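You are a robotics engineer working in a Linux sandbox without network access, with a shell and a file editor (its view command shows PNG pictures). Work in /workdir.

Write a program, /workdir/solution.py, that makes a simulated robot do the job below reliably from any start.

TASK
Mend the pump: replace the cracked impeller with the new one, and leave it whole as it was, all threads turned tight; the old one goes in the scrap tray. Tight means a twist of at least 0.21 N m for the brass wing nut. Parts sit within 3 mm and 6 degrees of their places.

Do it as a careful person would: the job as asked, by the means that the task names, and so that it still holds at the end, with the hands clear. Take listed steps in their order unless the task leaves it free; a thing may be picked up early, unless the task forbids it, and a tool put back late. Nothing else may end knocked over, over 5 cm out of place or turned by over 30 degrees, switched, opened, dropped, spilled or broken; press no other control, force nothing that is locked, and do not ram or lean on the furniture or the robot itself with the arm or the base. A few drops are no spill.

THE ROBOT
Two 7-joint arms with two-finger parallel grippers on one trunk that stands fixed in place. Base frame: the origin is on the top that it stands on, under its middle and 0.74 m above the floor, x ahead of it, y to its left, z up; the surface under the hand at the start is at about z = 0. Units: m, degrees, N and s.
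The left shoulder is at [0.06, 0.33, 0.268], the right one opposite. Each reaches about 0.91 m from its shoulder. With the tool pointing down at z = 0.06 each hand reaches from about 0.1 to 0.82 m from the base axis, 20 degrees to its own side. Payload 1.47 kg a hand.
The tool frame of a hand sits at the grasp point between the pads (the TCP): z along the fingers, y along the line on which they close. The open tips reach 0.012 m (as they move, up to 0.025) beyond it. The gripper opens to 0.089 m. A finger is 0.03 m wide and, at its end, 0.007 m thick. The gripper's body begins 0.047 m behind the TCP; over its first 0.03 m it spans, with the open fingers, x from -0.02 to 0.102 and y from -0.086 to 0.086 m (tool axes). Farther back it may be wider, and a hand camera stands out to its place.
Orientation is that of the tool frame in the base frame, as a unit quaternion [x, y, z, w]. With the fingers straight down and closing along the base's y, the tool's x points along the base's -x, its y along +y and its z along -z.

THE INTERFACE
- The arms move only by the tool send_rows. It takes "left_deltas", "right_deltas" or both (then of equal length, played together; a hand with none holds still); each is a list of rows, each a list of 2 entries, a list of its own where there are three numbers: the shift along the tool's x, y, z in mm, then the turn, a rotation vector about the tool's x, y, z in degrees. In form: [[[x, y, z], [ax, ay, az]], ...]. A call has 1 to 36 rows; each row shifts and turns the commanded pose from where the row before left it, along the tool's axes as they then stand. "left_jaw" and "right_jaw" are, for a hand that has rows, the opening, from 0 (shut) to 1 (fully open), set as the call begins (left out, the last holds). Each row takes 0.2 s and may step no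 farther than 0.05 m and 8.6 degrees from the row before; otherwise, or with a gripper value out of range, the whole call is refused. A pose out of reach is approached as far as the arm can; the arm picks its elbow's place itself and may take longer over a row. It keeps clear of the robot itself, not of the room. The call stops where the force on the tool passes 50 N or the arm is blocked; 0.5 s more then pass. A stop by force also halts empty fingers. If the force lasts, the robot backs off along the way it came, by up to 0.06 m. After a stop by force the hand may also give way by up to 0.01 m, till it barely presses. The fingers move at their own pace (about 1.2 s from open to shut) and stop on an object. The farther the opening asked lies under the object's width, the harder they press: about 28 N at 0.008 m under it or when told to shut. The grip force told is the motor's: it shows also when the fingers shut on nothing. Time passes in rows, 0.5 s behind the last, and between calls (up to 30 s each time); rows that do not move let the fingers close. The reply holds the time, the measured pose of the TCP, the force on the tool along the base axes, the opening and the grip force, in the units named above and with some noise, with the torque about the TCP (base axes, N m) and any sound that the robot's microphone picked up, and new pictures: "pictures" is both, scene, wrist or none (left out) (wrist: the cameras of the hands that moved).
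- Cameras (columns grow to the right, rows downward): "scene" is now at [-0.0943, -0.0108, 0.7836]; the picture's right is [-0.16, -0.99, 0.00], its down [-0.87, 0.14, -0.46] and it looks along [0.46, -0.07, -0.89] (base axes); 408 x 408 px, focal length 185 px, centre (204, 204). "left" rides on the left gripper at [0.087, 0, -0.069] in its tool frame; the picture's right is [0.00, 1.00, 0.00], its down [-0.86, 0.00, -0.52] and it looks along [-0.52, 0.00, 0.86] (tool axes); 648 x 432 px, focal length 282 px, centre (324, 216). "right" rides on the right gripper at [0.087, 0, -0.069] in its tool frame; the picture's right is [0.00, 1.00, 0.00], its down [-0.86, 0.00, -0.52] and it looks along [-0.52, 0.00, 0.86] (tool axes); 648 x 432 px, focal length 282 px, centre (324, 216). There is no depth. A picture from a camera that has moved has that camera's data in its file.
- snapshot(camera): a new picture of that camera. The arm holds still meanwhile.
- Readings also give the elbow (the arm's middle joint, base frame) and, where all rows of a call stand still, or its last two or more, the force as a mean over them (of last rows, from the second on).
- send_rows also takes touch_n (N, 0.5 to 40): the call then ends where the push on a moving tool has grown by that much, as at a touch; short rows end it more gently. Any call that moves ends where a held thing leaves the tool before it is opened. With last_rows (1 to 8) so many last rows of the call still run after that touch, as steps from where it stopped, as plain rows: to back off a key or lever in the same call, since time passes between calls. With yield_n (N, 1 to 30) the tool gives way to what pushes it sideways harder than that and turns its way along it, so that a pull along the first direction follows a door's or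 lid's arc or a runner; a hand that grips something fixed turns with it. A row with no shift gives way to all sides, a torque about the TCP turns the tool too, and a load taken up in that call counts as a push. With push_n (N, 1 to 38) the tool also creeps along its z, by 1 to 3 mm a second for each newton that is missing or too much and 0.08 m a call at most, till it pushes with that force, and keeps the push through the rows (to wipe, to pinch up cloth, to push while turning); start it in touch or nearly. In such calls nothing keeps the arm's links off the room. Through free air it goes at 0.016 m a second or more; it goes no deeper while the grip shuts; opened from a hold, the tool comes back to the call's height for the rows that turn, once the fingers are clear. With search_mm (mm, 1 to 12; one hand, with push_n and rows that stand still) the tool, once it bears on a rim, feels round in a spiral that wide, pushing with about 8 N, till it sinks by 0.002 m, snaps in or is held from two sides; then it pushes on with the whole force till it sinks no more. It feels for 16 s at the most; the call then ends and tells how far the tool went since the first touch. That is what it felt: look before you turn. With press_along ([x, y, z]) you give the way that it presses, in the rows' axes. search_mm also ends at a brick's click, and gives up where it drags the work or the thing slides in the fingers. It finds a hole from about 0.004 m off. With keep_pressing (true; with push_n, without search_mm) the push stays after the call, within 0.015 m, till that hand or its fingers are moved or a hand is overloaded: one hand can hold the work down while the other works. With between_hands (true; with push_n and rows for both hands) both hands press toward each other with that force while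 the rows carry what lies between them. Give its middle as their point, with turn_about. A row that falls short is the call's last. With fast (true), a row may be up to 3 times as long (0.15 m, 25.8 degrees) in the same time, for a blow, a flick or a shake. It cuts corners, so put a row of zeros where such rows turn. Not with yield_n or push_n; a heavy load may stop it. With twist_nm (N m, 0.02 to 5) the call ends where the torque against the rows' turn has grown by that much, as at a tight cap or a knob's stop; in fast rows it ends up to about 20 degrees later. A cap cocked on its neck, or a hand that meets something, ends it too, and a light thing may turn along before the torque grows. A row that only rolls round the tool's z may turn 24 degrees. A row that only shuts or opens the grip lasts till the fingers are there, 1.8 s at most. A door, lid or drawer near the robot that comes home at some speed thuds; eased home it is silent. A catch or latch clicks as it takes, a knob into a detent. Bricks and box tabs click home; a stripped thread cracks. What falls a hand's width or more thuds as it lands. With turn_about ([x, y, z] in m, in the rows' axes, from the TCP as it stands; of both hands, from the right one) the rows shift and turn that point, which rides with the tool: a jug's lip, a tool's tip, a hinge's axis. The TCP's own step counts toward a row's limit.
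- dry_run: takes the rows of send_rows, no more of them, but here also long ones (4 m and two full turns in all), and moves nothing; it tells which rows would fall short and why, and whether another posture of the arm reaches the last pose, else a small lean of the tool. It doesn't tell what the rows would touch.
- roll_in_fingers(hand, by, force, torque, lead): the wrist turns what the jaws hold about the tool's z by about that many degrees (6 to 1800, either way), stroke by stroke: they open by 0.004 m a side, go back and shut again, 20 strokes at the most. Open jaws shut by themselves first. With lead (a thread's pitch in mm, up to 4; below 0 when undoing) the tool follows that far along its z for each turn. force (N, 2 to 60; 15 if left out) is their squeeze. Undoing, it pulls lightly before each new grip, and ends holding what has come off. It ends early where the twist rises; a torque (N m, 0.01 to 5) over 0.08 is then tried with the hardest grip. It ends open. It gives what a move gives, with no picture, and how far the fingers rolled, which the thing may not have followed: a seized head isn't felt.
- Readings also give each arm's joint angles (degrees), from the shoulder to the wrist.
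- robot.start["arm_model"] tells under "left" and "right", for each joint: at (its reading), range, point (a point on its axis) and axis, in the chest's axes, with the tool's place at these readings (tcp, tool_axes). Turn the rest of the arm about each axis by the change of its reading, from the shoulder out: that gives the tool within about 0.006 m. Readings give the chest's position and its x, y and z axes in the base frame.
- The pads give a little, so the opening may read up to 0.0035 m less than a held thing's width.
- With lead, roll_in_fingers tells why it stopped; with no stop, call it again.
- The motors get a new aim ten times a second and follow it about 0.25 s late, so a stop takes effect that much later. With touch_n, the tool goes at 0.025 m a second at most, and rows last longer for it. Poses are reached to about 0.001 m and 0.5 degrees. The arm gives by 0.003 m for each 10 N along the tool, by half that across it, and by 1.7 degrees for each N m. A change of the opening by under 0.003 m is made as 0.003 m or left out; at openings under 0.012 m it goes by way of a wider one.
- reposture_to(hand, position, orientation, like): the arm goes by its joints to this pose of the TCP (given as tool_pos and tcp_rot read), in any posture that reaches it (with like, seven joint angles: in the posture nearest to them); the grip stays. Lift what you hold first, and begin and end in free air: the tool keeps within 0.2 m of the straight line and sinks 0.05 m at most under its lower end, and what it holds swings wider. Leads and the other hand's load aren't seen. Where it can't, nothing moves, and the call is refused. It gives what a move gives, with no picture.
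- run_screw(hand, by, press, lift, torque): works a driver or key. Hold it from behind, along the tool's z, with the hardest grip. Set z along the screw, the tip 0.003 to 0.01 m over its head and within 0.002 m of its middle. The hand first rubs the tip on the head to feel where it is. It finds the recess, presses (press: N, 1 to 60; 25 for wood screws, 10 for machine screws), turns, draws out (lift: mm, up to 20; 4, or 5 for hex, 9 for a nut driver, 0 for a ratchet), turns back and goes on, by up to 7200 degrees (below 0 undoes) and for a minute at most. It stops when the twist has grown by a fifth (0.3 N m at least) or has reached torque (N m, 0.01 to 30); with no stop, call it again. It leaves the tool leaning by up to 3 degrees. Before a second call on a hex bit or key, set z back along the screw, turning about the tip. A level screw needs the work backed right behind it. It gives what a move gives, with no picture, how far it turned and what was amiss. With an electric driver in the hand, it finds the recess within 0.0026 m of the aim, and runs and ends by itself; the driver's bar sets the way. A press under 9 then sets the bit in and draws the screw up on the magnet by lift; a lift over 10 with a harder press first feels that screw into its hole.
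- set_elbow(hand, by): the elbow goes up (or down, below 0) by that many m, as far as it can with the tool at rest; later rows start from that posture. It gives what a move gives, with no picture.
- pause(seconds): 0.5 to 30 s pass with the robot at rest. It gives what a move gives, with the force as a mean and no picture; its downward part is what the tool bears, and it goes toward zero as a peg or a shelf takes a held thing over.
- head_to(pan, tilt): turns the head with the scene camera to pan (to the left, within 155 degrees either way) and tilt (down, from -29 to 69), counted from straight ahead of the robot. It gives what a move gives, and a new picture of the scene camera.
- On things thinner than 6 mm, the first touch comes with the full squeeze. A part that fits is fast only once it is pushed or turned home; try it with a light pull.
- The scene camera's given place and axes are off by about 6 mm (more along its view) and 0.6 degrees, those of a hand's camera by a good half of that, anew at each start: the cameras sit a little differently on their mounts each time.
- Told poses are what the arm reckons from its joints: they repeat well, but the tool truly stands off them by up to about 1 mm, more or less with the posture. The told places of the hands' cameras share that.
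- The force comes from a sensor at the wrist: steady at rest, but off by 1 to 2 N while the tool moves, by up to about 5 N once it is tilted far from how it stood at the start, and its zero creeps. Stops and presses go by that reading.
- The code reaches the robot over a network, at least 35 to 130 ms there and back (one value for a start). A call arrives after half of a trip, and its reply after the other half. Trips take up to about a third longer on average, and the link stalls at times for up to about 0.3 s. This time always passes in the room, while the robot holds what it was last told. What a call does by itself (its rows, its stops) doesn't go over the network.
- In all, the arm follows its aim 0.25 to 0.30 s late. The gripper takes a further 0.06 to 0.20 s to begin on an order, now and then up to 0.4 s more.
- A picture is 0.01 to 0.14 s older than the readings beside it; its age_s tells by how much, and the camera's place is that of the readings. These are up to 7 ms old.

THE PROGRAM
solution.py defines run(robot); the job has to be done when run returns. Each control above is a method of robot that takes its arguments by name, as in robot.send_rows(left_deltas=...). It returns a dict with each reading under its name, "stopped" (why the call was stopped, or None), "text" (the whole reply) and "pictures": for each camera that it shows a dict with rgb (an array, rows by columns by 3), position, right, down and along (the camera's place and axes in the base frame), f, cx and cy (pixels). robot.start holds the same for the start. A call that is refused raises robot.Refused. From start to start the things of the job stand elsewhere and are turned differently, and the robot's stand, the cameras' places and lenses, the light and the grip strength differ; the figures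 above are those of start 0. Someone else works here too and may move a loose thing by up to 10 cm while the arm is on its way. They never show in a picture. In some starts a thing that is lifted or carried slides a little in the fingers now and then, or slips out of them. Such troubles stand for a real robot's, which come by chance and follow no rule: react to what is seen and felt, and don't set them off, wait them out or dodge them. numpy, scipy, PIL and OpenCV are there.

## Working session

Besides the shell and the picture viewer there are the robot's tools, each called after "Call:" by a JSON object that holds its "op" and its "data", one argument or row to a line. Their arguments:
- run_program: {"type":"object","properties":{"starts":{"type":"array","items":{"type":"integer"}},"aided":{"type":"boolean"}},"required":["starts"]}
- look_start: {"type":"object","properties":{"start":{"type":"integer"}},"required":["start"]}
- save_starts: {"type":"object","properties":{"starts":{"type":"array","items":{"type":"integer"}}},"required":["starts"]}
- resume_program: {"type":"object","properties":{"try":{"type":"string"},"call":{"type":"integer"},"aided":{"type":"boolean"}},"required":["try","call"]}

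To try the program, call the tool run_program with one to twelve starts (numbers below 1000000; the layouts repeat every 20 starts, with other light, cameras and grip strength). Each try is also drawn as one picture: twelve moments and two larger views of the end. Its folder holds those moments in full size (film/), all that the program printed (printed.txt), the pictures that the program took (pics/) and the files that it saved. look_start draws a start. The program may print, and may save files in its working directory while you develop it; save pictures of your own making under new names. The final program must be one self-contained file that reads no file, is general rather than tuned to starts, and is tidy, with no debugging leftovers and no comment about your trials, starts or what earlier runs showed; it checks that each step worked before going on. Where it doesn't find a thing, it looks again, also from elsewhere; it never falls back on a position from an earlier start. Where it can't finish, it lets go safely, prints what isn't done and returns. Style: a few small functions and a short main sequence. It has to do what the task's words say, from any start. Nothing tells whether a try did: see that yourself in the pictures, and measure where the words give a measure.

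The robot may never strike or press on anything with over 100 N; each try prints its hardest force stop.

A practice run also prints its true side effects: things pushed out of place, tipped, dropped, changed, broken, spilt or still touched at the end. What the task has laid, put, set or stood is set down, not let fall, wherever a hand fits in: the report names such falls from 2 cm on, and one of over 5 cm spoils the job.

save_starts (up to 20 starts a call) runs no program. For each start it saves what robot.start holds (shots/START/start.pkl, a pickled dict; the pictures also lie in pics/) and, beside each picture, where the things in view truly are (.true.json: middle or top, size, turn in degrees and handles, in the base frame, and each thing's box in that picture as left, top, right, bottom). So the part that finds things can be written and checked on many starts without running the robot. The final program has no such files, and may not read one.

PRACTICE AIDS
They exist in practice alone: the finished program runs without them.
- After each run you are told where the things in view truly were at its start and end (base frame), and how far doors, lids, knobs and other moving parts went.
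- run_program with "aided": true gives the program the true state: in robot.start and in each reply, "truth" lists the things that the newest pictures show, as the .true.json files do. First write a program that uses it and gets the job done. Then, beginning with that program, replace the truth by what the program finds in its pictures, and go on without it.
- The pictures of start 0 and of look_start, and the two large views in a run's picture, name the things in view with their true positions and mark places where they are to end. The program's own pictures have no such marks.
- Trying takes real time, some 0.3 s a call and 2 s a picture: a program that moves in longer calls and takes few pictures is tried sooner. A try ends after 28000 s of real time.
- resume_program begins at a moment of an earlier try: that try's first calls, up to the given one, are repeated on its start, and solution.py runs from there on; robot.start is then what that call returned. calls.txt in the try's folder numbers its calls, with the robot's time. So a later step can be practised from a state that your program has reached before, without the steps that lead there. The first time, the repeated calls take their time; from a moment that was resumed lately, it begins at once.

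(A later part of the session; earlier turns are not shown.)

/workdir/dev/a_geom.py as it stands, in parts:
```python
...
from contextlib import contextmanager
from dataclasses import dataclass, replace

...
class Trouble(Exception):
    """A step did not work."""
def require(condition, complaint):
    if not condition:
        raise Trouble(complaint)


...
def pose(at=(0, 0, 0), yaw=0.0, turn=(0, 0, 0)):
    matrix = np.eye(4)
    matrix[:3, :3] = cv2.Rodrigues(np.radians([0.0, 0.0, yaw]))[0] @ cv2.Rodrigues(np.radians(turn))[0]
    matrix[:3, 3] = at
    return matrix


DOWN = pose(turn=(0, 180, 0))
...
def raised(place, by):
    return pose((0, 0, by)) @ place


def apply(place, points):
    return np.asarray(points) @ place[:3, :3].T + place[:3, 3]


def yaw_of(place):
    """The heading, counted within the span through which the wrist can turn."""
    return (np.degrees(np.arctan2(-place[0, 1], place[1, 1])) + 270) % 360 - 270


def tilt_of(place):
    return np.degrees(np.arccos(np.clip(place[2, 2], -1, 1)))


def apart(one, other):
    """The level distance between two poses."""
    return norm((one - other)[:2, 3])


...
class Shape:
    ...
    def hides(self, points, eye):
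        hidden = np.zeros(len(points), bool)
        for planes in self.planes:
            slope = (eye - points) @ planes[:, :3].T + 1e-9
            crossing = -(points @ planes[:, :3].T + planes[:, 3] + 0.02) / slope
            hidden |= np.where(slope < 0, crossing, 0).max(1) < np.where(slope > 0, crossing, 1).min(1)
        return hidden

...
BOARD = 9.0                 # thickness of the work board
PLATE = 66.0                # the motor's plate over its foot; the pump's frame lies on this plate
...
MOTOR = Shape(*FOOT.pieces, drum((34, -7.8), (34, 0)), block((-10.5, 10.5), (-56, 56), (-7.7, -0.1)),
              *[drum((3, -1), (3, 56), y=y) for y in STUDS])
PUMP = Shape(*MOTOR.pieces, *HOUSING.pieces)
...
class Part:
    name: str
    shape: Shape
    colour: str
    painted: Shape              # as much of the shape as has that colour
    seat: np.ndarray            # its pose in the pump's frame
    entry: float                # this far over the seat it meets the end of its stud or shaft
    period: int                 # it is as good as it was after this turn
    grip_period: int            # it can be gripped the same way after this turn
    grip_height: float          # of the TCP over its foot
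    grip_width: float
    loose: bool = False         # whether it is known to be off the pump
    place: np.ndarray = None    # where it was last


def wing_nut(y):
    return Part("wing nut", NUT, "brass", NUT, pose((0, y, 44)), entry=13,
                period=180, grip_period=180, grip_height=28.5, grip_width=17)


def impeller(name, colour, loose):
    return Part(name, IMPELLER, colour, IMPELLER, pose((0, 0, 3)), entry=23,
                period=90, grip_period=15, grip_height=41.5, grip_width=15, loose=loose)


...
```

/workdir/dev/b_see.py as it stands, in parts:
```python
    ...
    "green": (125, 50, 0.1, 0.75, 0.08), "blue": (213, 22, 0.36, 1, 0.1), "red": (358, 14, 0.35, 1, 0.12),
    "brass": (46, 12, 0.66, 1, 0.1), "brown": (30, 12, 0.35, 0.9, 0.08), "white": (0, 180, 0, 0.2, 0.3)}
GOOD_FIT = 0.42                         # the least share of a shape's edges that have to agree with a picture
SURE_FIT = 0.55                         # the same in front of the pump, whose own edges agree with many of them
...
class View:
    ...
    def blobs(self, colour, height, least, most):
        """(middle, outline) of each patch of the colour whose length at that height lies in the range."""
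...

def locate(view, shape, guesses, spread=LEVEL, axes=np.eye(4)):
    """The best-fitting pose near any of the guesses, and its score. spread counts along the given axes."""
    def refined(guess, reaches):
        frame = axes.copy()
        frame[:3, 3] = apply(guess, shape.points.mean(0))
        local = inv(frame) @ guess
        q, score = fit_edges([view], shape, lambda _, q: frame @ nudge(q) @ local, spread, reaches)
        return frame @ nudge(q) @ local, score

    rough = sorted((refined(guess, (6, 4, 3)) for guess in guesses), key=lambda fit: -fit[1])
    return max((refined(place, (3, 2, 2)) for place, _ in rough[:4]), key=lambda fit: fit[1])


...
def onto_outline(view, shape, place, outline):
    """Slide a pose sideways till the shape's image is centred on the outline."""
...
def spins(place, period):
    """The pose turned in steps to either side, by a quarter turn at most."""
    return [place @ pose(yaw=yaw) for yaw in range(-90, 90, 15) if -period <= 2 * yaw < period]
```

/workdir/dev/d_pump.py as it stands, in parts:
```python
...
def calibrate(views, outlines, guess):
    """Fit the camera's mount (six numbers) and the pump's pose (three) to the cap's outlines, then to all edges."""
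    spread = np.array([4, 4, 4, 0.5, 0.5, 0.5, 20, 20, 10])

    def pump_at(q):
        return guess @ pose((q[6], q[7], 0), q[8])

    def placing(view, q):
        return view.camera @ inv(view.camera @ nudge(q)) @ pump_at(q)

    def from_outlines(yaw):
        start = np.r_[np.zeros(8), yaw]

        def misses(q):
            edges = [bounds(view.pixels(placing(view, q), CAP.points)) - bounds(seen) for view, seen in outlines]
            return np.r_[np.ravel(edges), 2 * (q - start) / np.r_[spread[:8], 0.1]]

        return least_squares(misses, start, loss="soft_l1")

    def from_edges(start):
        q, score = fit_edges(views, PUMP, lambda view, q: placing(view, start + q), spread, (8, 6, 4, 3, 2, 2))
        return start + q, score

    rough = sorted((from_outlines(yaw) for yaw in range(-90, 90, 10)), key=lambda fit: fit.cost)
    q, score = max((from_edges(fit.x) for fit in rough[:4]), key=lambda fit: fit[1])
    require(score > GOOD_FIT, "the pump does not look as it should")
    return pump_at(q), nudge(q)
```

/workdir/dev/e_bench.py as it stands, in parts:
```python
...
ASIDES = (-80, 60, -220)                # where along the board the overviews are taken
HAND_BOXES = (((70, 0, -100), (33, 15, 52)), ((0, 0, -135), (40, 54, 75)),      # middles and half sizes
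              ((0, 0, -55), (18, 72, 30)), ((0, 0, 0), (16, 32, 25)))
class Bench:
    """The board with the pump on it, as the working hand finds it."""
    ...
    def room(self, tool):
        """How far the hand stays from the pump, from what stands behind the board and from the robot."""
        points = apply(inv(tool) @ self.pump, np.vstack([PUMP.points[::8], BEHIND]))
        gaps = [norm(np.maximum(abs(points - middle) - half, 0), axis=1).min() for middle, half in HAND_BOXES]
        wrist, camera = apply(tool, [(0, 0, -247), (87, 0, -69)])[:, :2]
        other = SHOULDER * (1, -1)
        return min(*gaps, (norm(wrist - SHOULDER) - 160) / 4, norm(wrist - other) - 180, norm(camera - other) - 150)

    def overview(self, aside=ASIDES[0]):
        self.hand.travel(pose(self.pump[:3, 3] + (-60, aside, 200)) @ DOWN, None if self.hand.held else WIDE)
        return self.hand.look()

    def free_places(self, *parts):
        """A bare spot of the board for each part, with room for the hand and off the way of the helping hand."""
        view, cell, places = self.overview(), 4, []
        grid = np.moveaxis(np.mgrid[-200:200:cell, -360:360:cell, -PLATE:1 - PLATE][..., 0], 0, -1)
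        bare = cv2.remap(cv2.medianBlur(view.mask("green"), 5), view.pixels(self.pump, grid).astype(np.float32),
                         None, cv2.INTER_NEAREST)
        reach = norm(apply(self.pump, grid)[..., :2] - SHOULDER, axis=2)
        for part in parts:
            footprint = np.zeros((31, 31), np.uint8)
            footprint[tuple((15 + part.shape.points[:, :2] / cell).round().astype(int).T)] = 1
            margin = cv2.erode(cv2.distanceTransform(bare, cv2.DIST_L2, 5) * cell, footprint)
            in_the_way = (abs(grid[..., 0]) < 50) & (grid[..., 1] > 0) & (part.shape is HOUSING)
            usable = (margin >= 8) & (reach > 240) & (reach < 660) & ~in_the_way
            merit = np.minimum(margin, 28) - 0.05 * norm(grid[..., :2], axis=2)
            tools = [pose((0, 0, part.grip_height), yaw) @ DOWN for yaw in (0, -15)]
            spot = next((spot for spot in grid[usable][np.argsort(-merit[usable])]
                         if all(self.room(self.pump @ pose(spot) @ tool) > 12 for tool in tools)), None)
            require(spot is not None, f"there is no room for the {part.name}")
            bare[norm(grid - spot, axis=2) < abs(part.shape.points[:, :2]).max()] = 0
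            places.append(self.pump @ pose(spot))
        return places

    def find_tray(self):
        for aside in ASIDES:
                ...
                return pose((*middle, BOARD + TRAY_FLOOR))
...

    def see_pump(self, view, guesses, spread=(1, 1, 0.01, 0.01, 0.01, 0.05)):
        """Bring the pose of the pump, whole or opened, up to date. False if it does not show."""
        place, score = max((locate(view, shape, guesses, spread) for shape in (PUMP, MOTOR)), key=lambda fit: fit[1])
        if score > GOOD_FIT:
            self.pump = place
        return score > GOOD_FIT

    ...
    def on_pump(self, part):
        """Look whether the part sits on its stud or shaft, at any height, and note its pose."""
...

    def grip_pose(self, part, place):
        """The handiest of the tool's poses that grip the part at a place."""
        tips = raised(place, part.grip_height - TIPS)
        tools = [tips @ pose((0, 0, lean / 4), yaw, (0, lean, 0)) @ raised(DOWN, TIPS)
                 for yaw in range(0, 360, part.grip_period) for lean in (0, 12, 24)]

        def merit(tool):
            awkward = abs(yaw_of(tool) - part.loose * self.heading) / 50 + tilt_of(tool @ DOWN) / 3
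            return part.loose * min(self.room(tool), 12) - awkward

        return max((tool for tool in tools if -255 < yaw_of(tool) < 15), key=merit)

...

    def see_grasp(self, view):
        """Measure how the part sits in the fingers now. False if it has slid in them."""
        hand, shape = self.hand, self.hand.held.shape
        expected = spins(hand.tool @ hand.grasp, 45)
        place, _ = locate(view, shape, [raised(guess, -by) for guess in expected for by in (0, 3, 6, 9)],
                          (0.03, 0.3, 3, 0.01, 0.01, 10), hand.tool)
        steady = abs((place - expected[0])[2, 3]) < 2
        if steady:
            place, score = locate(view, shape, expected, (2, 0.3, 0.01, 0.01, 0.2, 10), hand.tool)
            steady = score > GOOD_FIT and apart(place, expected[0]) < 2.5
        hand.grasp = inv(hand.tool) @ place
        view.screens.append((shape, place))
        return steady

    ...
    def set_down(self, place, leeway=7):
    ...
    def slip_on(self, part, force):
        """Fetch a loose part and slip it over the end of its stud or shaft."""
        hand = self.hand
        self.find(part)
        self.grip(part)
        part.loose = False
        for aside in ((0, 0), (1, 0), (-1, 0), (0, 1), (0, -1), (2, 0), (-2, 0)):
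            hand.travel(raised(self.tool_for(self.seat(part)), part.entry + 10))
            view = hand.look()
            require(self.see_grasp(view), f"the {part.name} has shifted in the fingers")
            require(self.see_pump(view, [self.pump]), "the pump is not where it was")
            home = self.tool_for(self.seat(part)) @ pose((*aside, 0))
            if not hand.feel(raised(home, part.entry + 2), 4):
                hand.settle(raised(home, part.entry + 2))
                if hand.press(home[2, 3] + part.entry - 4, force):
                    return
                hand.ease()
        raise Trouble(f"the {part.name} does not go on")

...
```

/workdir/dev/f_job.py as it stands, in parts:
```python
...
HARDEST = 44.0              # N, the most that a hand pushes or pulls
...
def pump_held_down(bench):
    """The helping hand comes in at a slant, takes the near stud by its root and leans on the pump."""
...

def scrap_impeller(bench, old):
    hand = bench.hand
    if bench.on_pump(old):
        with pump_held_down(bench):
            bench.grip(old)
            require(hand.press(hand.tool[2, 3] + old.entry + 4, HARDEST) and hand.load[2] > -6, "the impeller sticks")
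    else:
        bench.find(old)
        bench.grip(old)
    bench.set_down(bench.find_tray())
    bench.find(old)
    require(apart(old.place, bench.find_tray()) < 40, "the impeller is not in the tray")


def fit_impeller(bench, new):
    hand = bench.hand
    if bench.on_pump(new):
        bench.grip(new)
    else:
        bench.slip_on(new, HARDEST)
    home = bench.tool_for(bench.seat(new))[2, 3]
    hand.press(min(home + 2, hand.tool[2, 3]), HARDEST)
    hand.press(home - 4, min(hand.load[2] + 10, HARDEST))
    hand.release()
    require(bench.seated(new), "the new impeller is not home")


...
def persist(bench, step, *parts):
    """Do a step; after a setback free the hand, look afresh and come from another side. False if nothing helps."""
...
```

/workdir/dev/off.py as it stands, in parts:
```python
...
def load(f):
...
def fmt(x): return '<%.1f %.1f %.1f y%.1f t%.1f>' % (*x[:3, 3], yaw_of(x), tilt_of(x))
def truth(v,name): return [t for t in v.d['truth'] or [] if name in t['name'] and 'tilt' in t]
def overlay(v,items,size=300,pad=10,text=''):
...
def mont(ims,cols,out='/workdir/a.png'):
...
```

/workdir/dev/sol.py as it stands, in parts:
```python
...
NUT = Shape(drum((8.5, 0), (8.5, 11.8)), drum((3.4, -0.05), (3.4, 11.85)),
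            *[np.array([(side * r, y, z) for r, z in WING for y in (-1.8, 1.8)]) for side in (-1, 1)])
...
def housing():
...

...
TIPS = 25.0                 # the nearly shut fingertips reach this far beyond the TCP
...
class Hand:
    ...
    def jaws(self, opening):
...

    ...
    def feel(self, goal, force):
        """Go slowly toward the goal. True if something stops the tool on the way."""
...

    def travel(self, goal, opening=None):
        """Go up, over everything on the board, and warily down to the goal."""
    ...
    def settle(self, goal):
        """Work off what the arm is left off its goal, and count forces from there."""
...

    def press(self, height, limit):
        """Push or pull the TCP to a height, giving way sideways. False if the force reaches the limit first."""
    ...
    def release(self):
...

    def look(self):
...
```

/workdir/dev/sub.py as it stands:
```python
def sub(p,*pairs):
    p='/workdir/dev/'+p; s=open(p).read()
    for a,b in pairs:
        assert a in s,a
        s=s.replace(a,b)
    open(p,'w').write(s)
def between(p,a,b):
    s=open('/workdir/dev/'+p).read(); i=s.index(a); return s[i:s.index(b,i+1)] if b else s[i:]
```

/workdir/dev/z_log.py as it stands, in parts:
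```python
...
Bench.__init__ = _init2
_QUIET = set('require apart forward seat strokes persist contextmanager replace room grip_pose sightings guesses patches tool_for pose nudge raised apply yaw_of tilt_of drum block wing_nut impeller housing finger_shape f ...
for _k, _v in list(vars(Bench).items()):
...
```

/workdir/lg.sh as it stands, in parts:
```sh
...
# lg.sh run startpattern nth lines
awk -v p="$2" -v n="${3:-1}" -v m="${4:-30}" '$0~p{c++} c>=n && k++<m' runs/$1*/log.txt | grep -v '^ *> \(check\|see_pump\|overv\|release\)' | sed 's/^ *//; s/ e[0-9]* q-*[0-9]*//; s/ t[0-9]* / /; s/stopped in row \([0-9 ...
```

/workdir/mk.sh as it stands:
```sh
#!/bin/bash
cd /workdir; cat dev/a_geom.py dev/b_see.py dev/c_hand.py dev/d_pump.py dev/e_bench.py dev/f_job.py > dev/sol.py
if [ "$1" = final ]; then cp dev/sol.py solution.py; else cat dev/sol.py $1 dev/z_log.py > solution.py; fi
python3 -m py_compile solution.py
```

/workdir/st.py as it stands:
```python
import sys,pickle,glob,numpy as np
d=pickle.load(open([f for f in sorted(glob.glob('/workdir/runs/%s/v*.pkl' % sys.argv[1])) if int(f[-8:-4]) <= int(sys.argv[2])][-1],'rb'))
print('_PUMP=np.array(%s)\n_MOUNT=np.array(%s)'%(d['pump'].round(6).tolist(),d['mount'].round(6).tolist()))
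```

View /workdir/a.png

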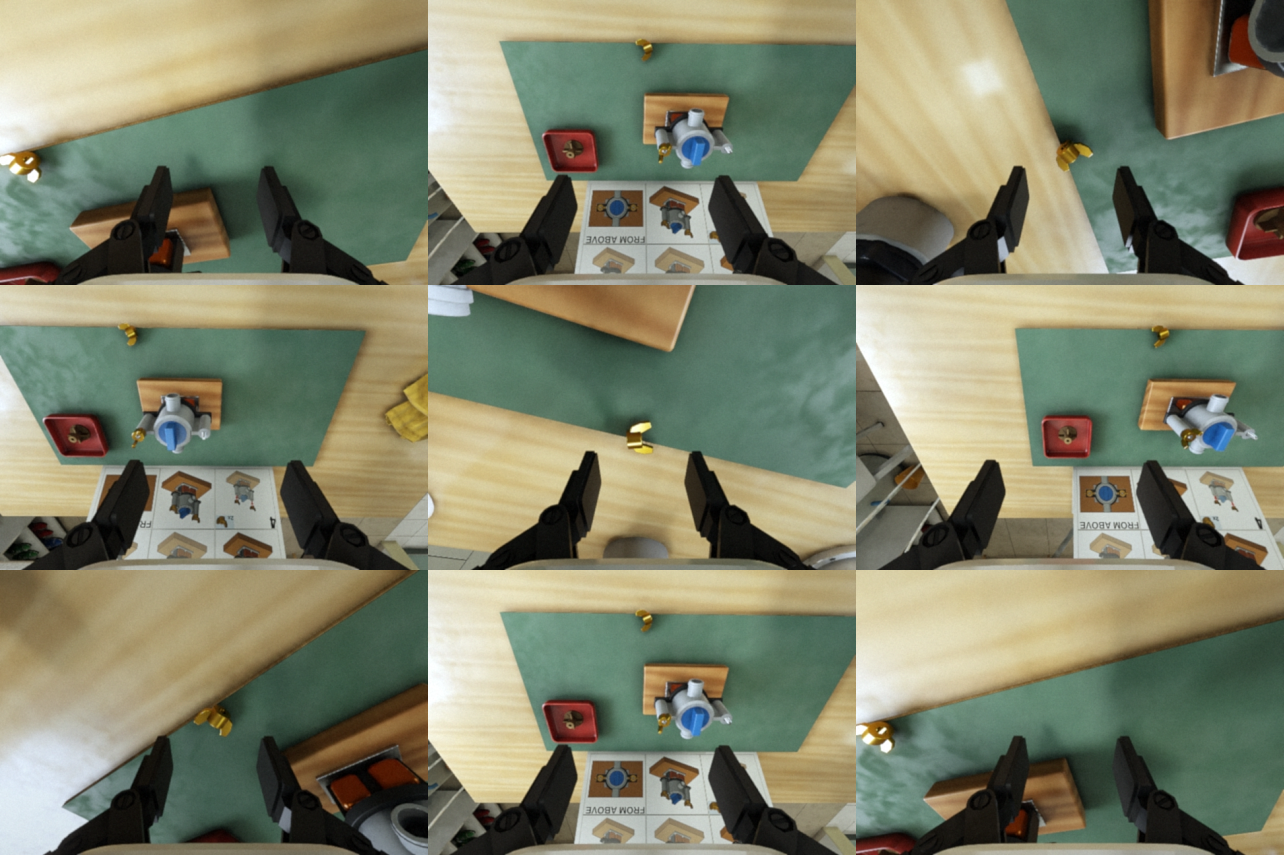

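```bash
cd /workdir && python3 - <<'E'
import sys; sys.path.insert(0,'dev')
from sub import *
sub('a_geom.py',("""    loose: bool = False """,""" tipped: tuple = ()          # on its side: its tilt, and how far from its foot and how wide it is gripped
    loose: bool = False """.replace(" tipped","    tipped",1)),
("grip_height=28.5, grip_width=17)","grip_height=28.5, grip_width=17, tipped=(90, 16, 31))"),
("grip_width=15, loose=loose)","grip_width=15, tipped=(117, 1.6, 40), loose=loose)"))
sub('b_see.py',("""if -period <= 2 * yaw < period]
""","""if -period <= 2 * yaw < period]


def on_its_side(part, spot):
    \"\"\"The poses in which a part that has tipped over may lie on a spot.\"\"\"
    turns = [pose(yaw=yaw, turn=(0, tilt, 0)) @ pose(yaw=part.period / 2 + roll)
             for tilt in part.tipped[:1] for yaw in range(0, 360, 15) for roll in (-25, 0, 25)]
    return [spot @ raised(turn, -apply(turn, part.shape.points)[:, 2].min()) for turn in turns]
"""))
sub('e_bench.py',(between('e_bench.py','    def grip_pose','    def see_grasp'),'''    def handiest(self, tools, mind_room=True):
        def merit(tool):
            awkward = abs(yaw_of(tool) - mind_room * self.heading) / 50 + tilt_of(tool @ DOWN) / 3
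            return mind_room * min(self.room(tool), 12) - awkward

        return max((tool for tool in tools if -255 < yaw_of(tool) < 15), key=merit)

    def grip_pose(self, part, place):
        tips = raised(place, part.grip_height - TIPS)
        return self.handiest([tips @ pose((0, 0, lean / 4), yaw, (0, lean, 0)) @ raised(DOWN, TIPS)
                              for yaw in range(0, 360, part.grip_period) for lean in (0, 12, 24)], place[2, 3] < PLATE)

    def sightings(self, view, part, near, within=900, fallen=False):
        """Poses and scores of the patches that may be the part: upright on the board, or fallen anyhow."""
        size, height = np.ptp(part.painted.points, axis=0).max(), BOARD + part.painted.points[:, 2].mean()
        patches = view.blobs(part.colour, height, 0.5 * size, 1.8 * size)
        for middle, outline in sorted(patches, key=lambda patch: norm(patch[0] - near[:2, 3]))[:10]:
            spot, eye = apply(inv(self.pump), [(*middle, height), view.camera[:3, 3]])
            in_reach = norm(middle - near[:2, 3]) < within and (abs(spot[:2]) < (185, 400)).all()
            if in_reach and (fallen or not PUMP.hides(spot[None], eye)[0]):
                spots = [pose((*middle, level), yaw_of(near)) for level in (LEVELS if fallen else [BOARD])]
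                guesses = [g for at in spots for g in spins(at, part.period) + fallen * on_its_side(part, at)]
                yield locate(view, part.shape, [onto_outline(view, part.painted, g, outline) for g in guesses])

    def guesses(self, part):
        """Where to look for a loose part: where it was left, then wherever something like it shows."""
        if part.place is not None and part.place[2, 3] < PLATE:
            yield pose(part.place[:3, 3], yaw_of(part.place))
        for aside in ASIDES:
            fits = self.sightings(self.overview(aside), part, self.pump if part.place is None else part.place)
            yield from (place for place, score in sorted(fits, key=lambda fit: -fit[1])[:3] if score > 0.3)

    def find(self, part):
        """Find a loose part and measure its pose from close by."""
        for guess in self.guesses(part):
            tool = raised(self.grip_pose(part, guess), 35)
            self.hand.travel(tool if self.room(tool) > 3 else raised(tool, 60), 60)
            view = self.hand.look()
            fit = best([locate(view, part.shape, spins(guess, 45)), *self.sightings(view, part, guess, 30)])
            if fit[1] < SURE_FIT:
                fit = best([fit, *self.sightings(view, part, guess, 40, fallen=True)])
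            if fit[1] > GOOD_FIT:
                part.place, part.loose = fit[0], True
                return
        raise Trouble(f"the {part.name} is not to be seen")

    def grip(self, part, tool=None, width=None):
        hand, tool = self.hand, self.grip_pose(part, part.place) if tool is None else tool
        width = width or part.grip_width
        hand.travel(tool, width + 14)
        hand.settle(tool)
        hand.jaws(0)
        require(abs(hand.width - width) < 3, f"the fingers missed the {part.name}")
        hand.held, hand.grasp = part, inv(hand.tool) @ part.place

    def stand_up(self, part):
        """Grip a tipped part with the hand leaning toward its top, and let it go leaning the other way."""
        hand, (spot,), (_, along, width) = self.hand, self.free_places(part), part.tipped
        heading = np.degrees(np.arctan2(part.place[1, 2], part.place[0, 2]))
        corner = pose(apply(part.place, (0, 0, along)) - (0, 0, 7.5), heading, (0, LEAN, 0))
        self.grip(part, self.handiest([corner @ pose((-15, 0, TIPS), yaw) @ DOWN for yaw in (0, 180)]), width)
        lean = -np.sign(hand.tool[2, 0]) * LEAN
        tool = self.handiest([spot @ pose(yaw=yaw, turn=(0, lean, 0)) @ raised(DOWN, TIPS) for yaw in (0, -90, -180)])
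        hand.travel(raised(tool, 40))
        require(hand.feel(tool, 3), f"nothing bears the {part.name}")
        hand.release()
        part.place = spot

    def pick_up(self, part):
        self.find(part)
        if tilt_of(part.place) > 45:
            self.stand_up(part)
            self.find(part)
        require(tilt_of(part.place) < 45, f"the {part.name} lies on its side")
        self.grip(part)

'''),("""        self.find(part)
        self.grip(part)
        part.loose = False""","""        self.pick_up(part)
        part.loose = False"""),
("HAND_BOXES = (","""LEVELS = (0, BOARD, BOARD + 20)         # what falls lands on the table, the board or the pump's foot
LEAN = 34                               # as far as the hand can lean with its camera clear of the board
HAND_BOXES = ("""),
("max((locate(view, shape, guesses, spread) for shape in (PUMP, MOTOR)), key=lambda fit: fit[1])","best(locate(view, shape, guesses, spread) for shape in (PUMP, MOTOR))"))
sub('b_see.py',("max((refined(place, (3, 2, 2)) for place, _ in rough[:4]), key=lambda fit: fit[1])","best(refined(place, (3, 2, 2)) for place, _ in rough[:4])"),
("def locate(","""def best(fits):
    return max(fits, key=lambda fit: fit[1])


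def locate("""))
sub('d_pump.py',("max((from_edges(fit.x) for fit in rough[:4]), key=lambda fit: fit[1])","best(from_edges(fit.x) for fit in rough[:4])"))
sub('a_geom.py',("import dataclass, replace","import dataclass"))
sub('f_job.py',(between('f_job.py','def scrap_impeller','def fit_impeller'),'''def in_tray(bench, part):
    bench.find(part)
    return apart(part.place, bench.find_tray()) < 40


def scrap_impeller(bench, old):
    hand = bench.hand
    if bench.on_pump(old):
        with pump_held_down(bench):
            bench.grip(old)
            require(hand.press(hand.tool[2, 3] + old.entry + 4, HARDEST) and hand.load[2] > -6, "the impeller sticks")
    elif not in_tray(bench, old):
        bench.pick_up(old)
    if hand.held:
        bench.set_down(bench.find_tray())
        require(in_tray(bench, old), "the impeller is not in the tray")


'''))
sub('z_log.py',("require apart","require best handiest on_its_side apart"))
E
python3 st.py 017_start32 557 > dev/x6.py; cat >> dev/x6.py <<'E'

def run(robot):
    bench = Bench(robot); bench.pump, bench.hand.mount = _PUMP, _MOUNT
    hand = bench.hand
    nut = wing_nut(47); nut.loose = True; nut.place = pose((255, 222, 9), -15)
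    old = impeller("cracked impeller", "brown", True); old.place = pose((416, -93, 13))
    rng = np.random.default_rng(1)
    for part in (nut, nut, nut, old, old):
        print(part.name, persist(bench, Bench.pick_up, part))
        if hand.held:
            hand.travel(pose((260, -20 if part is nut else -110, 100), rng.uniform(-180, 0), (0, 70, 0)) @ DOWN)
            hand.release(); part.place = None
    bench.overview()
E
./mk.sh dev/x6.py
```

```text
(no output)
```

Call:
{"op": "resume_program", "data": {
  "try": "017_start32",
  "call": 557,
  "aided": true
}}

```text
start 32: the program ran to its end; ended at 1182 s after 125 calls; force stops 0; side effects: none; picture: runs/020_start32/film.png
truly, at the start (base frame, m): new impeller middle [0.28, -0.143, 0.023], turned 179.0 degrees; pump housing middle [0.345, 0.13, 0.106], turned -90.0 degrees; brass wing nut middle [0.345, 0.177, 0.129], turned -90.0 degrees; brass wing nut middle [0.345, 0.083, 0.129], turned -90.0 degrees; scrap tray top [0.42, -0.095, 0.013], turned -90.0 degrees; pump motor middle [0.345, 0.13, 0.071], turned -90.0 degrees; drain pump leaflet middle [0.615, 0.13, 0.133], turned -90.0 degrees; green work board middle [0.365, 0.13, 0.005], turned -90.0 degrees; scrap tray middle [0.42, -0.095, 0.02], turned -90.0 degrees
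truly, at the end (base frame, m): new impeller middle [0.347, 0.131, 0.092], turned -177.0 degrees; pump housing middle [0.347, 0.131, 0.106], turned -90.0 degrees; brass wing nut middle [0.346, 0.084, 0.129], turned -27.0 degrees; brass wing nut middle [0.322, 0.004, 0.018], turned 134.0 degrees; cracked impeller middle [0.145, -0.071, 0.014], turned 67.0 degrees; scrap tray top [0.421, -0.095, 0.013], turned -90.0 degrees; pump motor middle [0.347, 0.131, 0.071], turned -90.0 degrees; green work board middle [0.366, 0.13, 0.005], turned -90.0 degrees; drain pump leaflet middle [0.615, 0.13, 0.133], turned -90.0 degrees; yellow t-shirt middle [0.324, 0.664, 0.032], its own corners (two of the hem, then the upper outer ends) [[0.235, 0.656, 0.002], [0.309, 0.669, 0.001], [0.368, 0.566, 0.001], [0.265, 0.74, 0.001]], the middle of its top edge [0.411, 0.641, 0.002], 22% lying open; scrap tray middle [0.421, -0.095, 0.02], turned -90.0 degrees
Setback: something is in the hand's way
wing nut True
wing nut True
wing nut True
cracked impeller True
^^^^^^^^^^^^^^^^^^^^^^^^^^
  File "solution.py", line 360, in send
    raise Trouble(f"the {part.name} slipped out of the fingers")
<run_path>.Trouble: the cracked impeller slipped out of the fingers
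```

```bash
cd /workdir && grep -v ' shift \| move \|> \(overv\|free_pl\|see_\|find\|grip\)\|PUMP\|MOTOR' runs/020_start32/log.txt | sed 's/^ *//; s/ e[0-9]* q-*[0-9]*//; s/ Mz [-0-9.]*//; s/ t[0-9]* / /; s/stopped in row \([0-9]*\) (right hand): the \([a-z]*\).*/STOP\1 \2/; s/brass wing //g; s/new impeller[^;]*; //; s/pump housing[^;]*; //' | grep -v '^LOOK v[0-9]* $' | cut -c1-140 | head -100
```

```text
> pick_up #0 . wing nut
#2 feel <259.5 220.5 74.9 y-14.8 t11.8> F -0.1 0.1 0.0 w60.1 g0
LOOK v0003 nut [346, 83, 129] y-27 t0; nut [224, 55, 18] y-158 t90; scrap tray [421, -95, 20] y-90 t0
= locate ['NUT'] 3 <255.0 222.0 9.0 y-30.0 t0.0> -> (<253.4 220.8 9.0 y-0.9 t0.0>, 0.00)
LOOK v0006 cracked impeller [416, -93, 27] y-89 t0
= locate ['NUT'] 12 <224.3 54.7 9.0 y-105.0 t0.0> -> (<224.2 55.9 9.0 y58.6 t0.0>, 0.44)
#8 feel <221.8 52.2 73.9 y-121.3 t11.9> F 0.0 0.2 -0.1 w60.1 g0
= locate ['NUT'] 3 <224.2 55.9 9.0 y43.6 t0.0> -> (<224.2 55.4 9.0 y65.8 t0.0>, 0.34)
= locate ['NUT'] 12 <223.9 52.7 9.0 y-31.4 t0.0> -> (<225.3 56.3 9.0 y6.7 t0.0>, 0.36)
= locate ['NUT'] 252 <221.9 48.9 0.0 y-31.4 t0.0> -> (<217.7 62.0 8.5 y-81.2 t90.0>, 0.65)
> stand_up #9 . wing nut
LOOK v0012 cracked impeller [416, -93, 27] y-89 t0
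= free_places (<390.3 6.1 8.9 y-0.3 t0.0>)
#14 feel <224.7 46.1 36.7 y-68.5 t33.8> F -0.4 -0.3 1.8 w45.1 g0 STOP22 force
!! grip Trouble("something is in the hand's way")
!! stand_up Trouble("something is in the hand's way")
!! pick_up Trouble("something is in the hand's way")
> free_hand #14 .
#15 jaws <224.7 46.1 36.7 y-68.4 t33.8> F 0.2 0.0 -0.3 w59.2 g0
#16 feel <224.9 46.2 71.2 y-68.4 t33.8> F -0.3 0.3 -0.1 w59.2 g0
> follow_pump #16 .
= see_pump True
> pick_up #19 . wing nut
#21 feel <218.8 62.7 71.9 y-81.2 t0.2> F -0.3 0.2 0.0 w60.1 g0
= locate ['NUT'] 3 <217.7 62.0 8.5 y-96.2 t0.0> -> (<218.9 62.1 8.5 y-65.3 t0.0>, 0.37)
= locate ['NUT'] 12 <223.7 58.6 9.0 y-171.2 t0.0> -> (<222.6 57.5 9.0 y-168.0 t0.0>, 0.42)
= locate ['NUT'] 252 <225.2 52.3 0.0 y-171.2 t0.0> -> (<219.8 65.4 17.5 y-172.1 t90.0>, 0.65)
> stand_up #22 . wing nut
LOOK v0025 cracked impeller [416, -93, 27] y-89 t0
= free_places (<389.3 5.3 8.9 y-0.6 t0.0>)
#27 feel <226.7 48.9 38.2 y-67.1 t33.6> F -0.2 -0.1 -0.1 w45.1 g0
#28 jaws <226.8 48.9 38.3 y-67.1 t33.6> F 0.2 -0.1 0.2 w31.9 g28
#31 feel <374.7 5.7 69.5 y-0.5 t33.8> F 0.1 0.0 0.1 w31.9 g28
#32 feel <375.5 5.4 38.1 y-0.5 t33.9> F -0.2 -0.2 0.2 w31.9 g28 STOP13 force
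#33 jaws <376.7 0.9 37.3 y-0.7 t33.9> F 0.7 -6.0 -0.8 w44.9 g0
#34 feel <374.9 2.7 71.0 y-0.6 t33.8> F 0.0 -3.9 -2.1 w45.1 g0
#37 feel <389.4 4.7 71.3 y-0.6 t0.3> F 0.0 0.6 0.0 w60.1 g0
LOOK v0038 nut [346, 84, 129] y-27 t0; nut [388, 5, 20] y-92 t0
= locate ['NUT'] 3 <389.3 5.3 8.9 y-15.6 t0.0> -> (<388.2 5.4 8.9 y0.5 t0.0>, 0.38)
= locate ['NUT'] 12 <390.0 9.9 9.0 y-90.6 t0.0> -> (<389.3 10.8 9.0 y-99.1 t0.0>, 0.34)
= locate ['NUT'] 252 <396.2 10.3 0.0 y-90.6 t0.0> -> (<386.4 -0.8 17.5 y-94.9 t90.0>, 0.39)
= locate ['NUT'] 12 <384.9 4.8 9.0 y-90.6 t0.0> -> (<385.4 4.3 9.0 y-269.0 t0.0>, 0.67)
#43 feel <385.1 -2.1 75.6 y-88.9 t12.1> F 0.2 0.0 -0.3 w60.1 g0
= locate ['NUT'] 3 <385.4 4.3 9.0 y76.0 t0.0> -> (<387.4 4.8 9.0 y87.7 t0.0>, 0.69)
= locate ['NUT'] 12 <387.2 3.8 9.0 y1.0 t0.0> -> (<387.5 4.9 9.0 y87.7 t0.0>, 0.68)
#46 feel <387.7 4.0 37.1 y-92.3 t0.2> F -0.3 0.1 -0.2 w30.8 g0
#51 jaws <387.7 5.1 38.0 y-92.3 t0.4> F 0.2 0.4 0.1 w16.7 g28
#54 feel <260.1 -20.0 99.8 y-87.8 t69.7> F 0.1 -0.5 -0.2 w16.7 g28
#55 jaws <260.1 -20.0 99.7 y-87.8 t69.7> F 0.0 -0.3 0.0 w30.8 g0
#56 feel <259.8 -20.4 134.5 y-88.0 t69.7> F 0.1 -0.3 -0.4 w30.8 g0
> pick_up #56 . wing nut
LOOK v0059 nut [259, 21, 20] y-88 t0
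= locate ['NUT'] 12 <258.5 22.2 9.0 y-90.6 t0.0> -> (<258.0 22.5 9.0 y-269.3 t0.0>, 0.72)
#61 feel <258.3 23.0 72.1 y-89.2 t0.2> F -0.1 0.2 0.2 w59.6 g0
= locate ['NUT'] 3 <258.0 22.5 9.0 y75.7 t0.0> -> (<259.0 20.9 9.0 y-268.6 t0.0>, 0.63)
= locate ['NUT'] 12 <259.0 15.9 9.0 y0.7 t0.0> -> (<259.0 20.9 9.0 y-268.6 t0.0>, 0.65)
#64 feel <259.9 21.0 37.3 y-88.7 t0.4> F 0.2 0.3 0.1 w30.8 g0
#67 jaws <258.6 21.1 37.3 y-88.5 t0.3> F 0.1 0.4 0.0 w16.7 g28
#70 feel <260.8 -20.1 98.8 y-9.0 t69.9> F -0.2 0.1 -0.8 w16.7 g28
#71 jaws <260.8 -20.1 99.2 y-8.9 t70.2> F 0.1 0.1 -0.2 w30.8 g0
#72 feel <261.1 -20.1 134.7 y-8.8 t70.2> F 0.2 0.1 -0.4 w30.8 g0
> pick_up #72 . wing nut
LOOK v0075 nut [172, -42, 9] y-146 t90
= locate ['NUT'] 12 <172.1 -34.4 9.0 y-90.6 t0.0> -> (<173.2 -38.0 9.0 y-17.9 t0.0>, 0.38)
#77 feel <172.4 -38.6 71.7 y-17.7 t0.2> F -0.1 0.5 -0.1 w59.6 g0
= locate ['NUT'] 3 <173.2 -38.0 9.0 y-32.9 t0.0> -> (<174.4 -37.9 9.0 y4.9 t0.0>, 0.30)
= locate ['NUT'] 12 <167.1 -37.4 9.0 y-107.9 t0.0> -> (<166.2 -37.3 9.0 y-89.8 t0.0>, 0.30)
= locate ['NUT'] 252 <172.6 -39.0 0.0 y-107.9 t0.0> -> (<177.2 -50.3 8.5 y71.9 t90.0>, 0.65)
> stand_up #78 . wing nut
LOOK v0081 cracked impeller [416, -93, 27] y-89 t0
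= free_places (<257.7 42.7 9.0 y-0.6 t0.0>)
#83 feel <167.4 -34.7 31.0 y-59.0 t34.1> F -0.3 0.0 0.0 w44.9 g0
#85 jaws <168.4 -35.0 30.2 y-59.0 t33.8> F -0.4 -0.2 0.2 w31.9 g28
#88 feel <243.1 42.9 70.2 y-180.4 t34.1> F 0.0 0.2 0.0 w31.9 g28
#89 feel <243.3 43.7 38.4 y-180.8 t33.6> F 0.0 0.4 0.4 w31.9 g28 STOP13 force
#90 jaws <243.3 43.7 38.3 y-180.8 t33.6> F 0.2 0.0 0.2 w45.5 g0
#91 feel <243.0 43.0 73.7 y-180.8 t33.6> F -0.2 0.0 0.1 w45.5 g0
#94 feel <259.1 42.3 72.1 y-0.5 t0.5> F -0.1 0.2 0.1 w59.6 g0
LOOK v0095 nut [258, 43, 20] y74 t0
= locate ['NUT'] 3 <257.7 42.7 9.0 y-15.6 t0.0> -> (<258.8 43.4 9.0 y15.8 t0.0>, 0.36)
= locate ['NUT'] 12 <261.0 43.3 9.0 y-90.6 t0.0> -> (<258.1 43.3 9.0 y-107.8 t0.0>, 0.65)
#98 feel <256.4 38.4 39.2 y-107.7 t11.9> F 0.0 0.2 -0.1 w30.4 g0
#99 jaws <256.4 38.5 39.3 y-107.7 t11.9> F -0.1 0.0 0.0 w16.7 g28
#102 feel <260.9 -20.2 100.4 y-154.1 t69.8> F 0.0 -0.6 0.2 w16.7 g28
#103 jaws <260.8 -20.2 100.3 y-154.2 t70.2> F 0.1 -0.6 0.3 w30.8 g0
#104 feel <260.7 -20.8 135.0 y-154.1 t70.2> F 0.0 -0.8 0.2 w30.8 g0
> pick_up #104 . cracked impeller
#107 feel <416.0 -93.4 88.5 y-0.3 t0.2> F -0.1 0.3 0.2 w60.1 g0
LOOK v0108 nut [322, 4, 18] y134 t90; cracked impeller [416, -93, 27] y-89 t0
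= locate ['IMPELLER'] 3 <416.0 -93.0 13.0 y-15.0 t0.0> -> (<416.2 -92.7 13.0 y0.5 t0.0>, 0.69)
= locate ['IMPELLER'] 6 <419.6 -92.4 9.0 y-45.0 t0.0> -> (<418.4 -92.6 9.0 y0.2 t0.0>, 0.58)
#110 feel <415.6 -93.1 53.8 y0.3 t0.2> F -0.3 0.2 0.3 w28.8 g0
#115 jaws <415.7 -92.1 53.9 y0.3 t0.2> F 0.0 0.4 0.4 w14.7 g27
#118 feel <259.2 -109.7 99.7 y-9.3 t69.9> F 0.1 0.0 -0.3 w0.0 g19 STOP20 held
Traceback (most recent call last):
File "solution.py", line 988, in run
try: _run(_Robot(robot))
~~~~^^^^^^^^^^^^^^^
File "solution.py", line 915, in run
hand.travel(pose((260, -20 if part is nut else -110, 100), rng.uniform(-180, 0), (0, 70, 0)) @ DOWN)
```

```bash
cd /workdir && python3 - <<'E'
import sys; sys.path.insert(0,'dev')
from off import *
ims=[]
for f,p in (('020_start32/v0038',pose((387.5,4.9,9),88)),('020_start32/v0044',pose((387.5,4.9,9),88)),('020_start32/v0095',pose((258.1,43.3,9),-107.8)),('018_start42/v0520',pose((442.3,-65.9,9),-14.3))):
    v=load('runs/%s.pkl'%f); r=locate(v,NUT,[p]); print(fmt(r[0]),r[1],[(m.round(),len(o)) for m,o in v.blobs('brass',17,16,58)])
    ims.append(overlay(v,[(NUT,r[0])],pad=14))
mont(ims,4)
E
```

```text
<387.7 5.4 9.0 y88.6 t0.0> 0.6164760029282089 [(array([390.,  10.]), 15)]
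<387.5 4.9 9.0 y87.5 t0.0> 0.6756173945058828 [(array([388.,   4.]), 16), (array([609., -92.]), 11)]
<258.0 43.3 9.0 y-108.0 t0.0> 0.6309955836796912 [(array([259.,  45.]), 16)]
<442.4 -65.9 9.0 y-14.3 t0.0> 0.750618311009538 [(array([444., -66.]), 19)]
```

View /workdir/a.png

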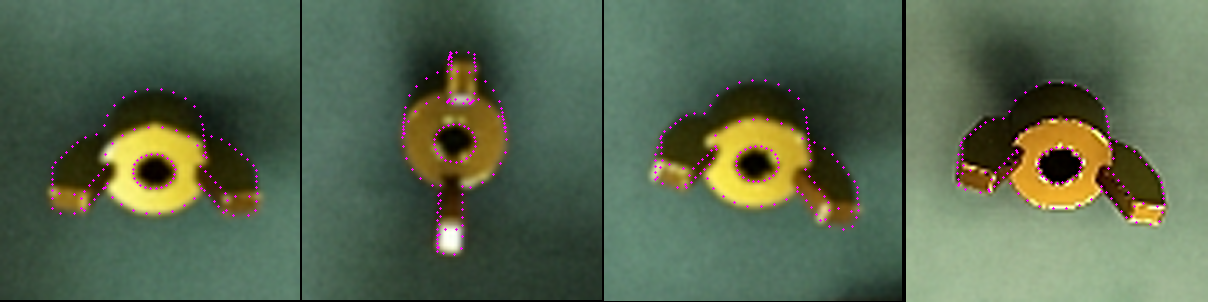

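```bash
cd /workdir && python3 - <<'E'
import sys; sys.path.insert(0,'dev')
from sub import *
sub('b_see.py',('"brass": (46, 12, 0.66, 1, 0.1)','"brass": (54, 20, 0.64, 1, 0.06)'))
sub('e_bench.py',("def free_places(self, *parts):","def free_places(self, *parts, room=12):"),("@ tool) > 12 for","@ tool) > room for"),("self.free_places(part), part.tipped","self.free_places(part, room=35), part.tipped"),
("best([locate(view, part.shape, spins(guess, 45)), *","best([locate(view, part.shape, spins(guess, part.period)), *"))
E
./mk.sh; python3 - <<'E'
import sys; sys.path.insert(0,'/workdir/dev')
from off import *
for f in ('020_start32/v0038','020_start32/v0044','020_start32/v0095','018_start42/v0520'):
    v=load('/workdir/runs/%s.pkl'%f); print([(m.round(),len(o)) for m,o in v.blobs('brass',17,16,58)])
for r in sorted(glob.glob('/workdir/runs/01[78]_start*')):
    out=[]
    for f in sorted(glob.glob(r+'/v*.pkl')):
        d=pickle.load(open(f,'rb'))
        if d['by']!='overview': continue
        v=load(f); T=[np.array(t['centre'][:2])*1000 for t in truth(v,'nut') if t['centre'][2]<0.03]
        if not T: continue
        b=Bench.__new__(Bench); b.pump=d['pump']
        S=list(b.sightings(v,wing_nut(0),b.pump))
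        out.append(','.join('%.0f'%(100*max([s for p,s in S if norm(p[:2,3]-t)<10],default=0)) for t in T)+'f'*sum(s>.3 and min(norm(p[:2,3]-t) for t in T)>10 for p,s in S))
    print(r[-2:],*out[:6],end=' | ')
E
tail -3 runs/020_start32/calls.txt | cut -c1-100; grep -n 'left the tool' runs/020_start32/calls.txt | cut -c1-60
```

```text
[(array([389.,  10.]), 17)]
[(array([388.,   4.]), 17), (array([609., -92.]), 11)]
[(array([258.,  46.]), 18)]
[(array([445., -65.]), 20)]
28 75 0,79 0,79f 0,77 0,79 | 29 72f 74,74 68,72f 77,76 75,75 | 30 72 78,76 80,77 78,78 78,80 | 31 74 80,76 75,75 76,75 76,78 | 32 69 63f 68f 63,66 61,64f 59,62 | 33 79 84,85 83,83f 82,85 80,81 78,79 | 34 81 85,84 83,84 82,82 79,82 | 35 75 77,79 77,76 76,75 78,78 | 36 60f 71,60 71,63f 72,63 62,56 | 37 79 72,77 71,73f 73,76 73,76 | 38 79 74,78 75,78 75,76 76,76 | 40 84 83,80 82,85 82,85 83,83 | 41 78 78,82 76,78 77,84 80,80 | 42 80 0,85 0,82 0,84 0,82 0 | 43 80f 79,81 77,81 78,73 78,78 | 44 84 81,79 81,82 85,86 83,86 84,83 | 45 71 0,72 0,76 0,74 0,73 0 | 59 75f 77,78 81,74 81,78 77,79 | 680 1180.0 s snapshot
681 1181.9 s send_rows
682 1181.9 s snapshot
```

```bash
cd /workdir && python3 - <<'E'
import sys; sys.path.insert(0,'dev')
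from sub import *
sub('b_see.py',('"brass": (54, 20, 0.64, 1, 0.06)','"brass": (46, 12, 0.66, 1, 0.1)'))
E
python3 st.py 017_start32 557 > dev/x6.py; cat >> dev/x6.py <<'E'

def run(robot):
    bench = Bench(robot); bench.pump, bench.hand.mount = _PUMP, _MOUNT
    hand = bench.hand
    nut = wing_nut(47); nut.loose = True; nut.place = pose((260, -20, 9), -15)
    old = impeller("cracked impeller", "brown", True); old.place = pose((259, -110, 9))
    rng = np.random.default_rng(2)
    for part in (old, old, old, nut):
        print(part.name, persist(bench, Bench.pick_up, part))
        if hand.held:
            try:
                hand.travel(pose((300, -80, 70), rng.uniform(-140, -40), (0, 75, 0)) @ DOWN)
                hand.release(); part.place = None
            except Trouble as e: print(e)
    bench.overview()
E
./mk.sh dev/x6.py; cat > sh.sh <<'E'
#!/bin/bash
grep -v ' shift \| move \|> \(overv\|free_pl\|see_\|find\|grip\)\|PUMP\|MOTOR' | sed 's/^ *//; s/ e[0-9]* q-*[0-9]*//; s/ Mz [-0-9.]*//; s/ t[0-9]* / /; s/stopped in row \([0-9]*\) (right hand): the \([a-z]*\).*/STOP\1 \2/; s/brass wing //g; s/pump housing[^;]*106[^;]*; //; s/ <[^>]*> -> / /; s/= locate //' | grep -v '^LOOK v[0-9]* $' | cut -c1-140
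E
chmod +x sh.sh
```

```text
(no output)
```

Call:
{"op": "resume_program", "data": {
  "try": "020_start32",
  "call": 681,
  "aided": true
}}

```text
start 32: the program ran to its end; ended at 1763 s after 310 calls; force stops 0; side effects: none; picture: runs/021_start32/film.png
truly, at the start (base frame, m): new impeller middle [0.28, -0.143, 0.023], turned 179.0 degrees; pump housing middle [0.345, 0.13, 0.106], turned -90.0 degrees; brass wing nut middle [0.345, 0.177, 0.129], turned -90.0 degrees; brass wing nut middle [0.345, 0.083, 0.129], turned -90.0 degrees; scrap tray top [0.42, -0.095, 0.013], turned -90.0 degrees; pump motor middle [0.345, 0.13, 0.071], turned -90.0 degrees; drain pump leaflet middle [0.615, 0.13, 0.133], turned -90.0 degrees; green work board middle [0.365, 0.13, 0.005], turned -90.0 degrees; scrap tray middle [0.42, -0.095, 0.02], turned -90.0 degrees
truly, at the end (base frame, m): pump housing middle [0.347, 0.131, 0.106], turned -90.0 degrees; brass wing nut middle [0.346, 0.084, 0.129], turned -27.0 degrees; brass wing nut middle [0.162, -0.106, 0.009], turned 120.0 degrees; cracked impeller middle [0.166, -0.069, 0.014], turned -50.0 degrees; scrap tray top [0.421, -0.095, 0.013], turned -90.0 degrees; pump motor middle [0.347, 0.131, 0.071], turned -90.0 degrees; green work board middle [0.366, 0.13, 0.005], turned -90.0 degrees; scrap tray middle [0.421, -0.095, 0.02], turned -90.0 degrees; drain pump leaflet middle [0.615, 0.13, 0.133], turned -90.0 degrees; yellow t-shirt middle [0.324, 0.664, 0.032], its own corners (two of the hem, then the upper outer ends) [[0.235, 0.656, 0.002], [0.309, 0.669, 0.001], [0.368, 0.566, 0.001], [0.265, 0.74, 0.001]], the middle of its top edge [0.411, 0.641, 0.002], 22% lying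 open
Setback: the cracked impeller is not to be seen
Setback: the cracked impeller is not to be seen
Setback: the cracked impeller is not to be seen
Setback: the cracked impeller is not to be seen
Setback: the cracked impeller is not to be seen
cracked impeller False
Setback: the cracked impeller is not to be seen
Setback: the cracked impeller is not to be seen
Setback: the cracked impeller is not to be seen
Setback: the cracked impeller is not to be seen
Setback: the cracked impeller is not to be seen
cracked impeller False
Setback: the cracked impeller is not to be seen
Setback: the cracked impeller is not to be seen
Setback: the cracked impeller is not to be seen
Setback: the cracked impeller is not to be seen
Setback: the cracked impeller is not to be seen
cracked impeller False
Setback: the wing nut is not to be seen
Setback: the wing nut is not to be seen
Setback: row 1 steps farther than a row can; nothing moved
Setback: row 1 steps farther than a row can; nothing moved
Setback: row 1 steps farther than a row can; nothing moved
wing nut False
```

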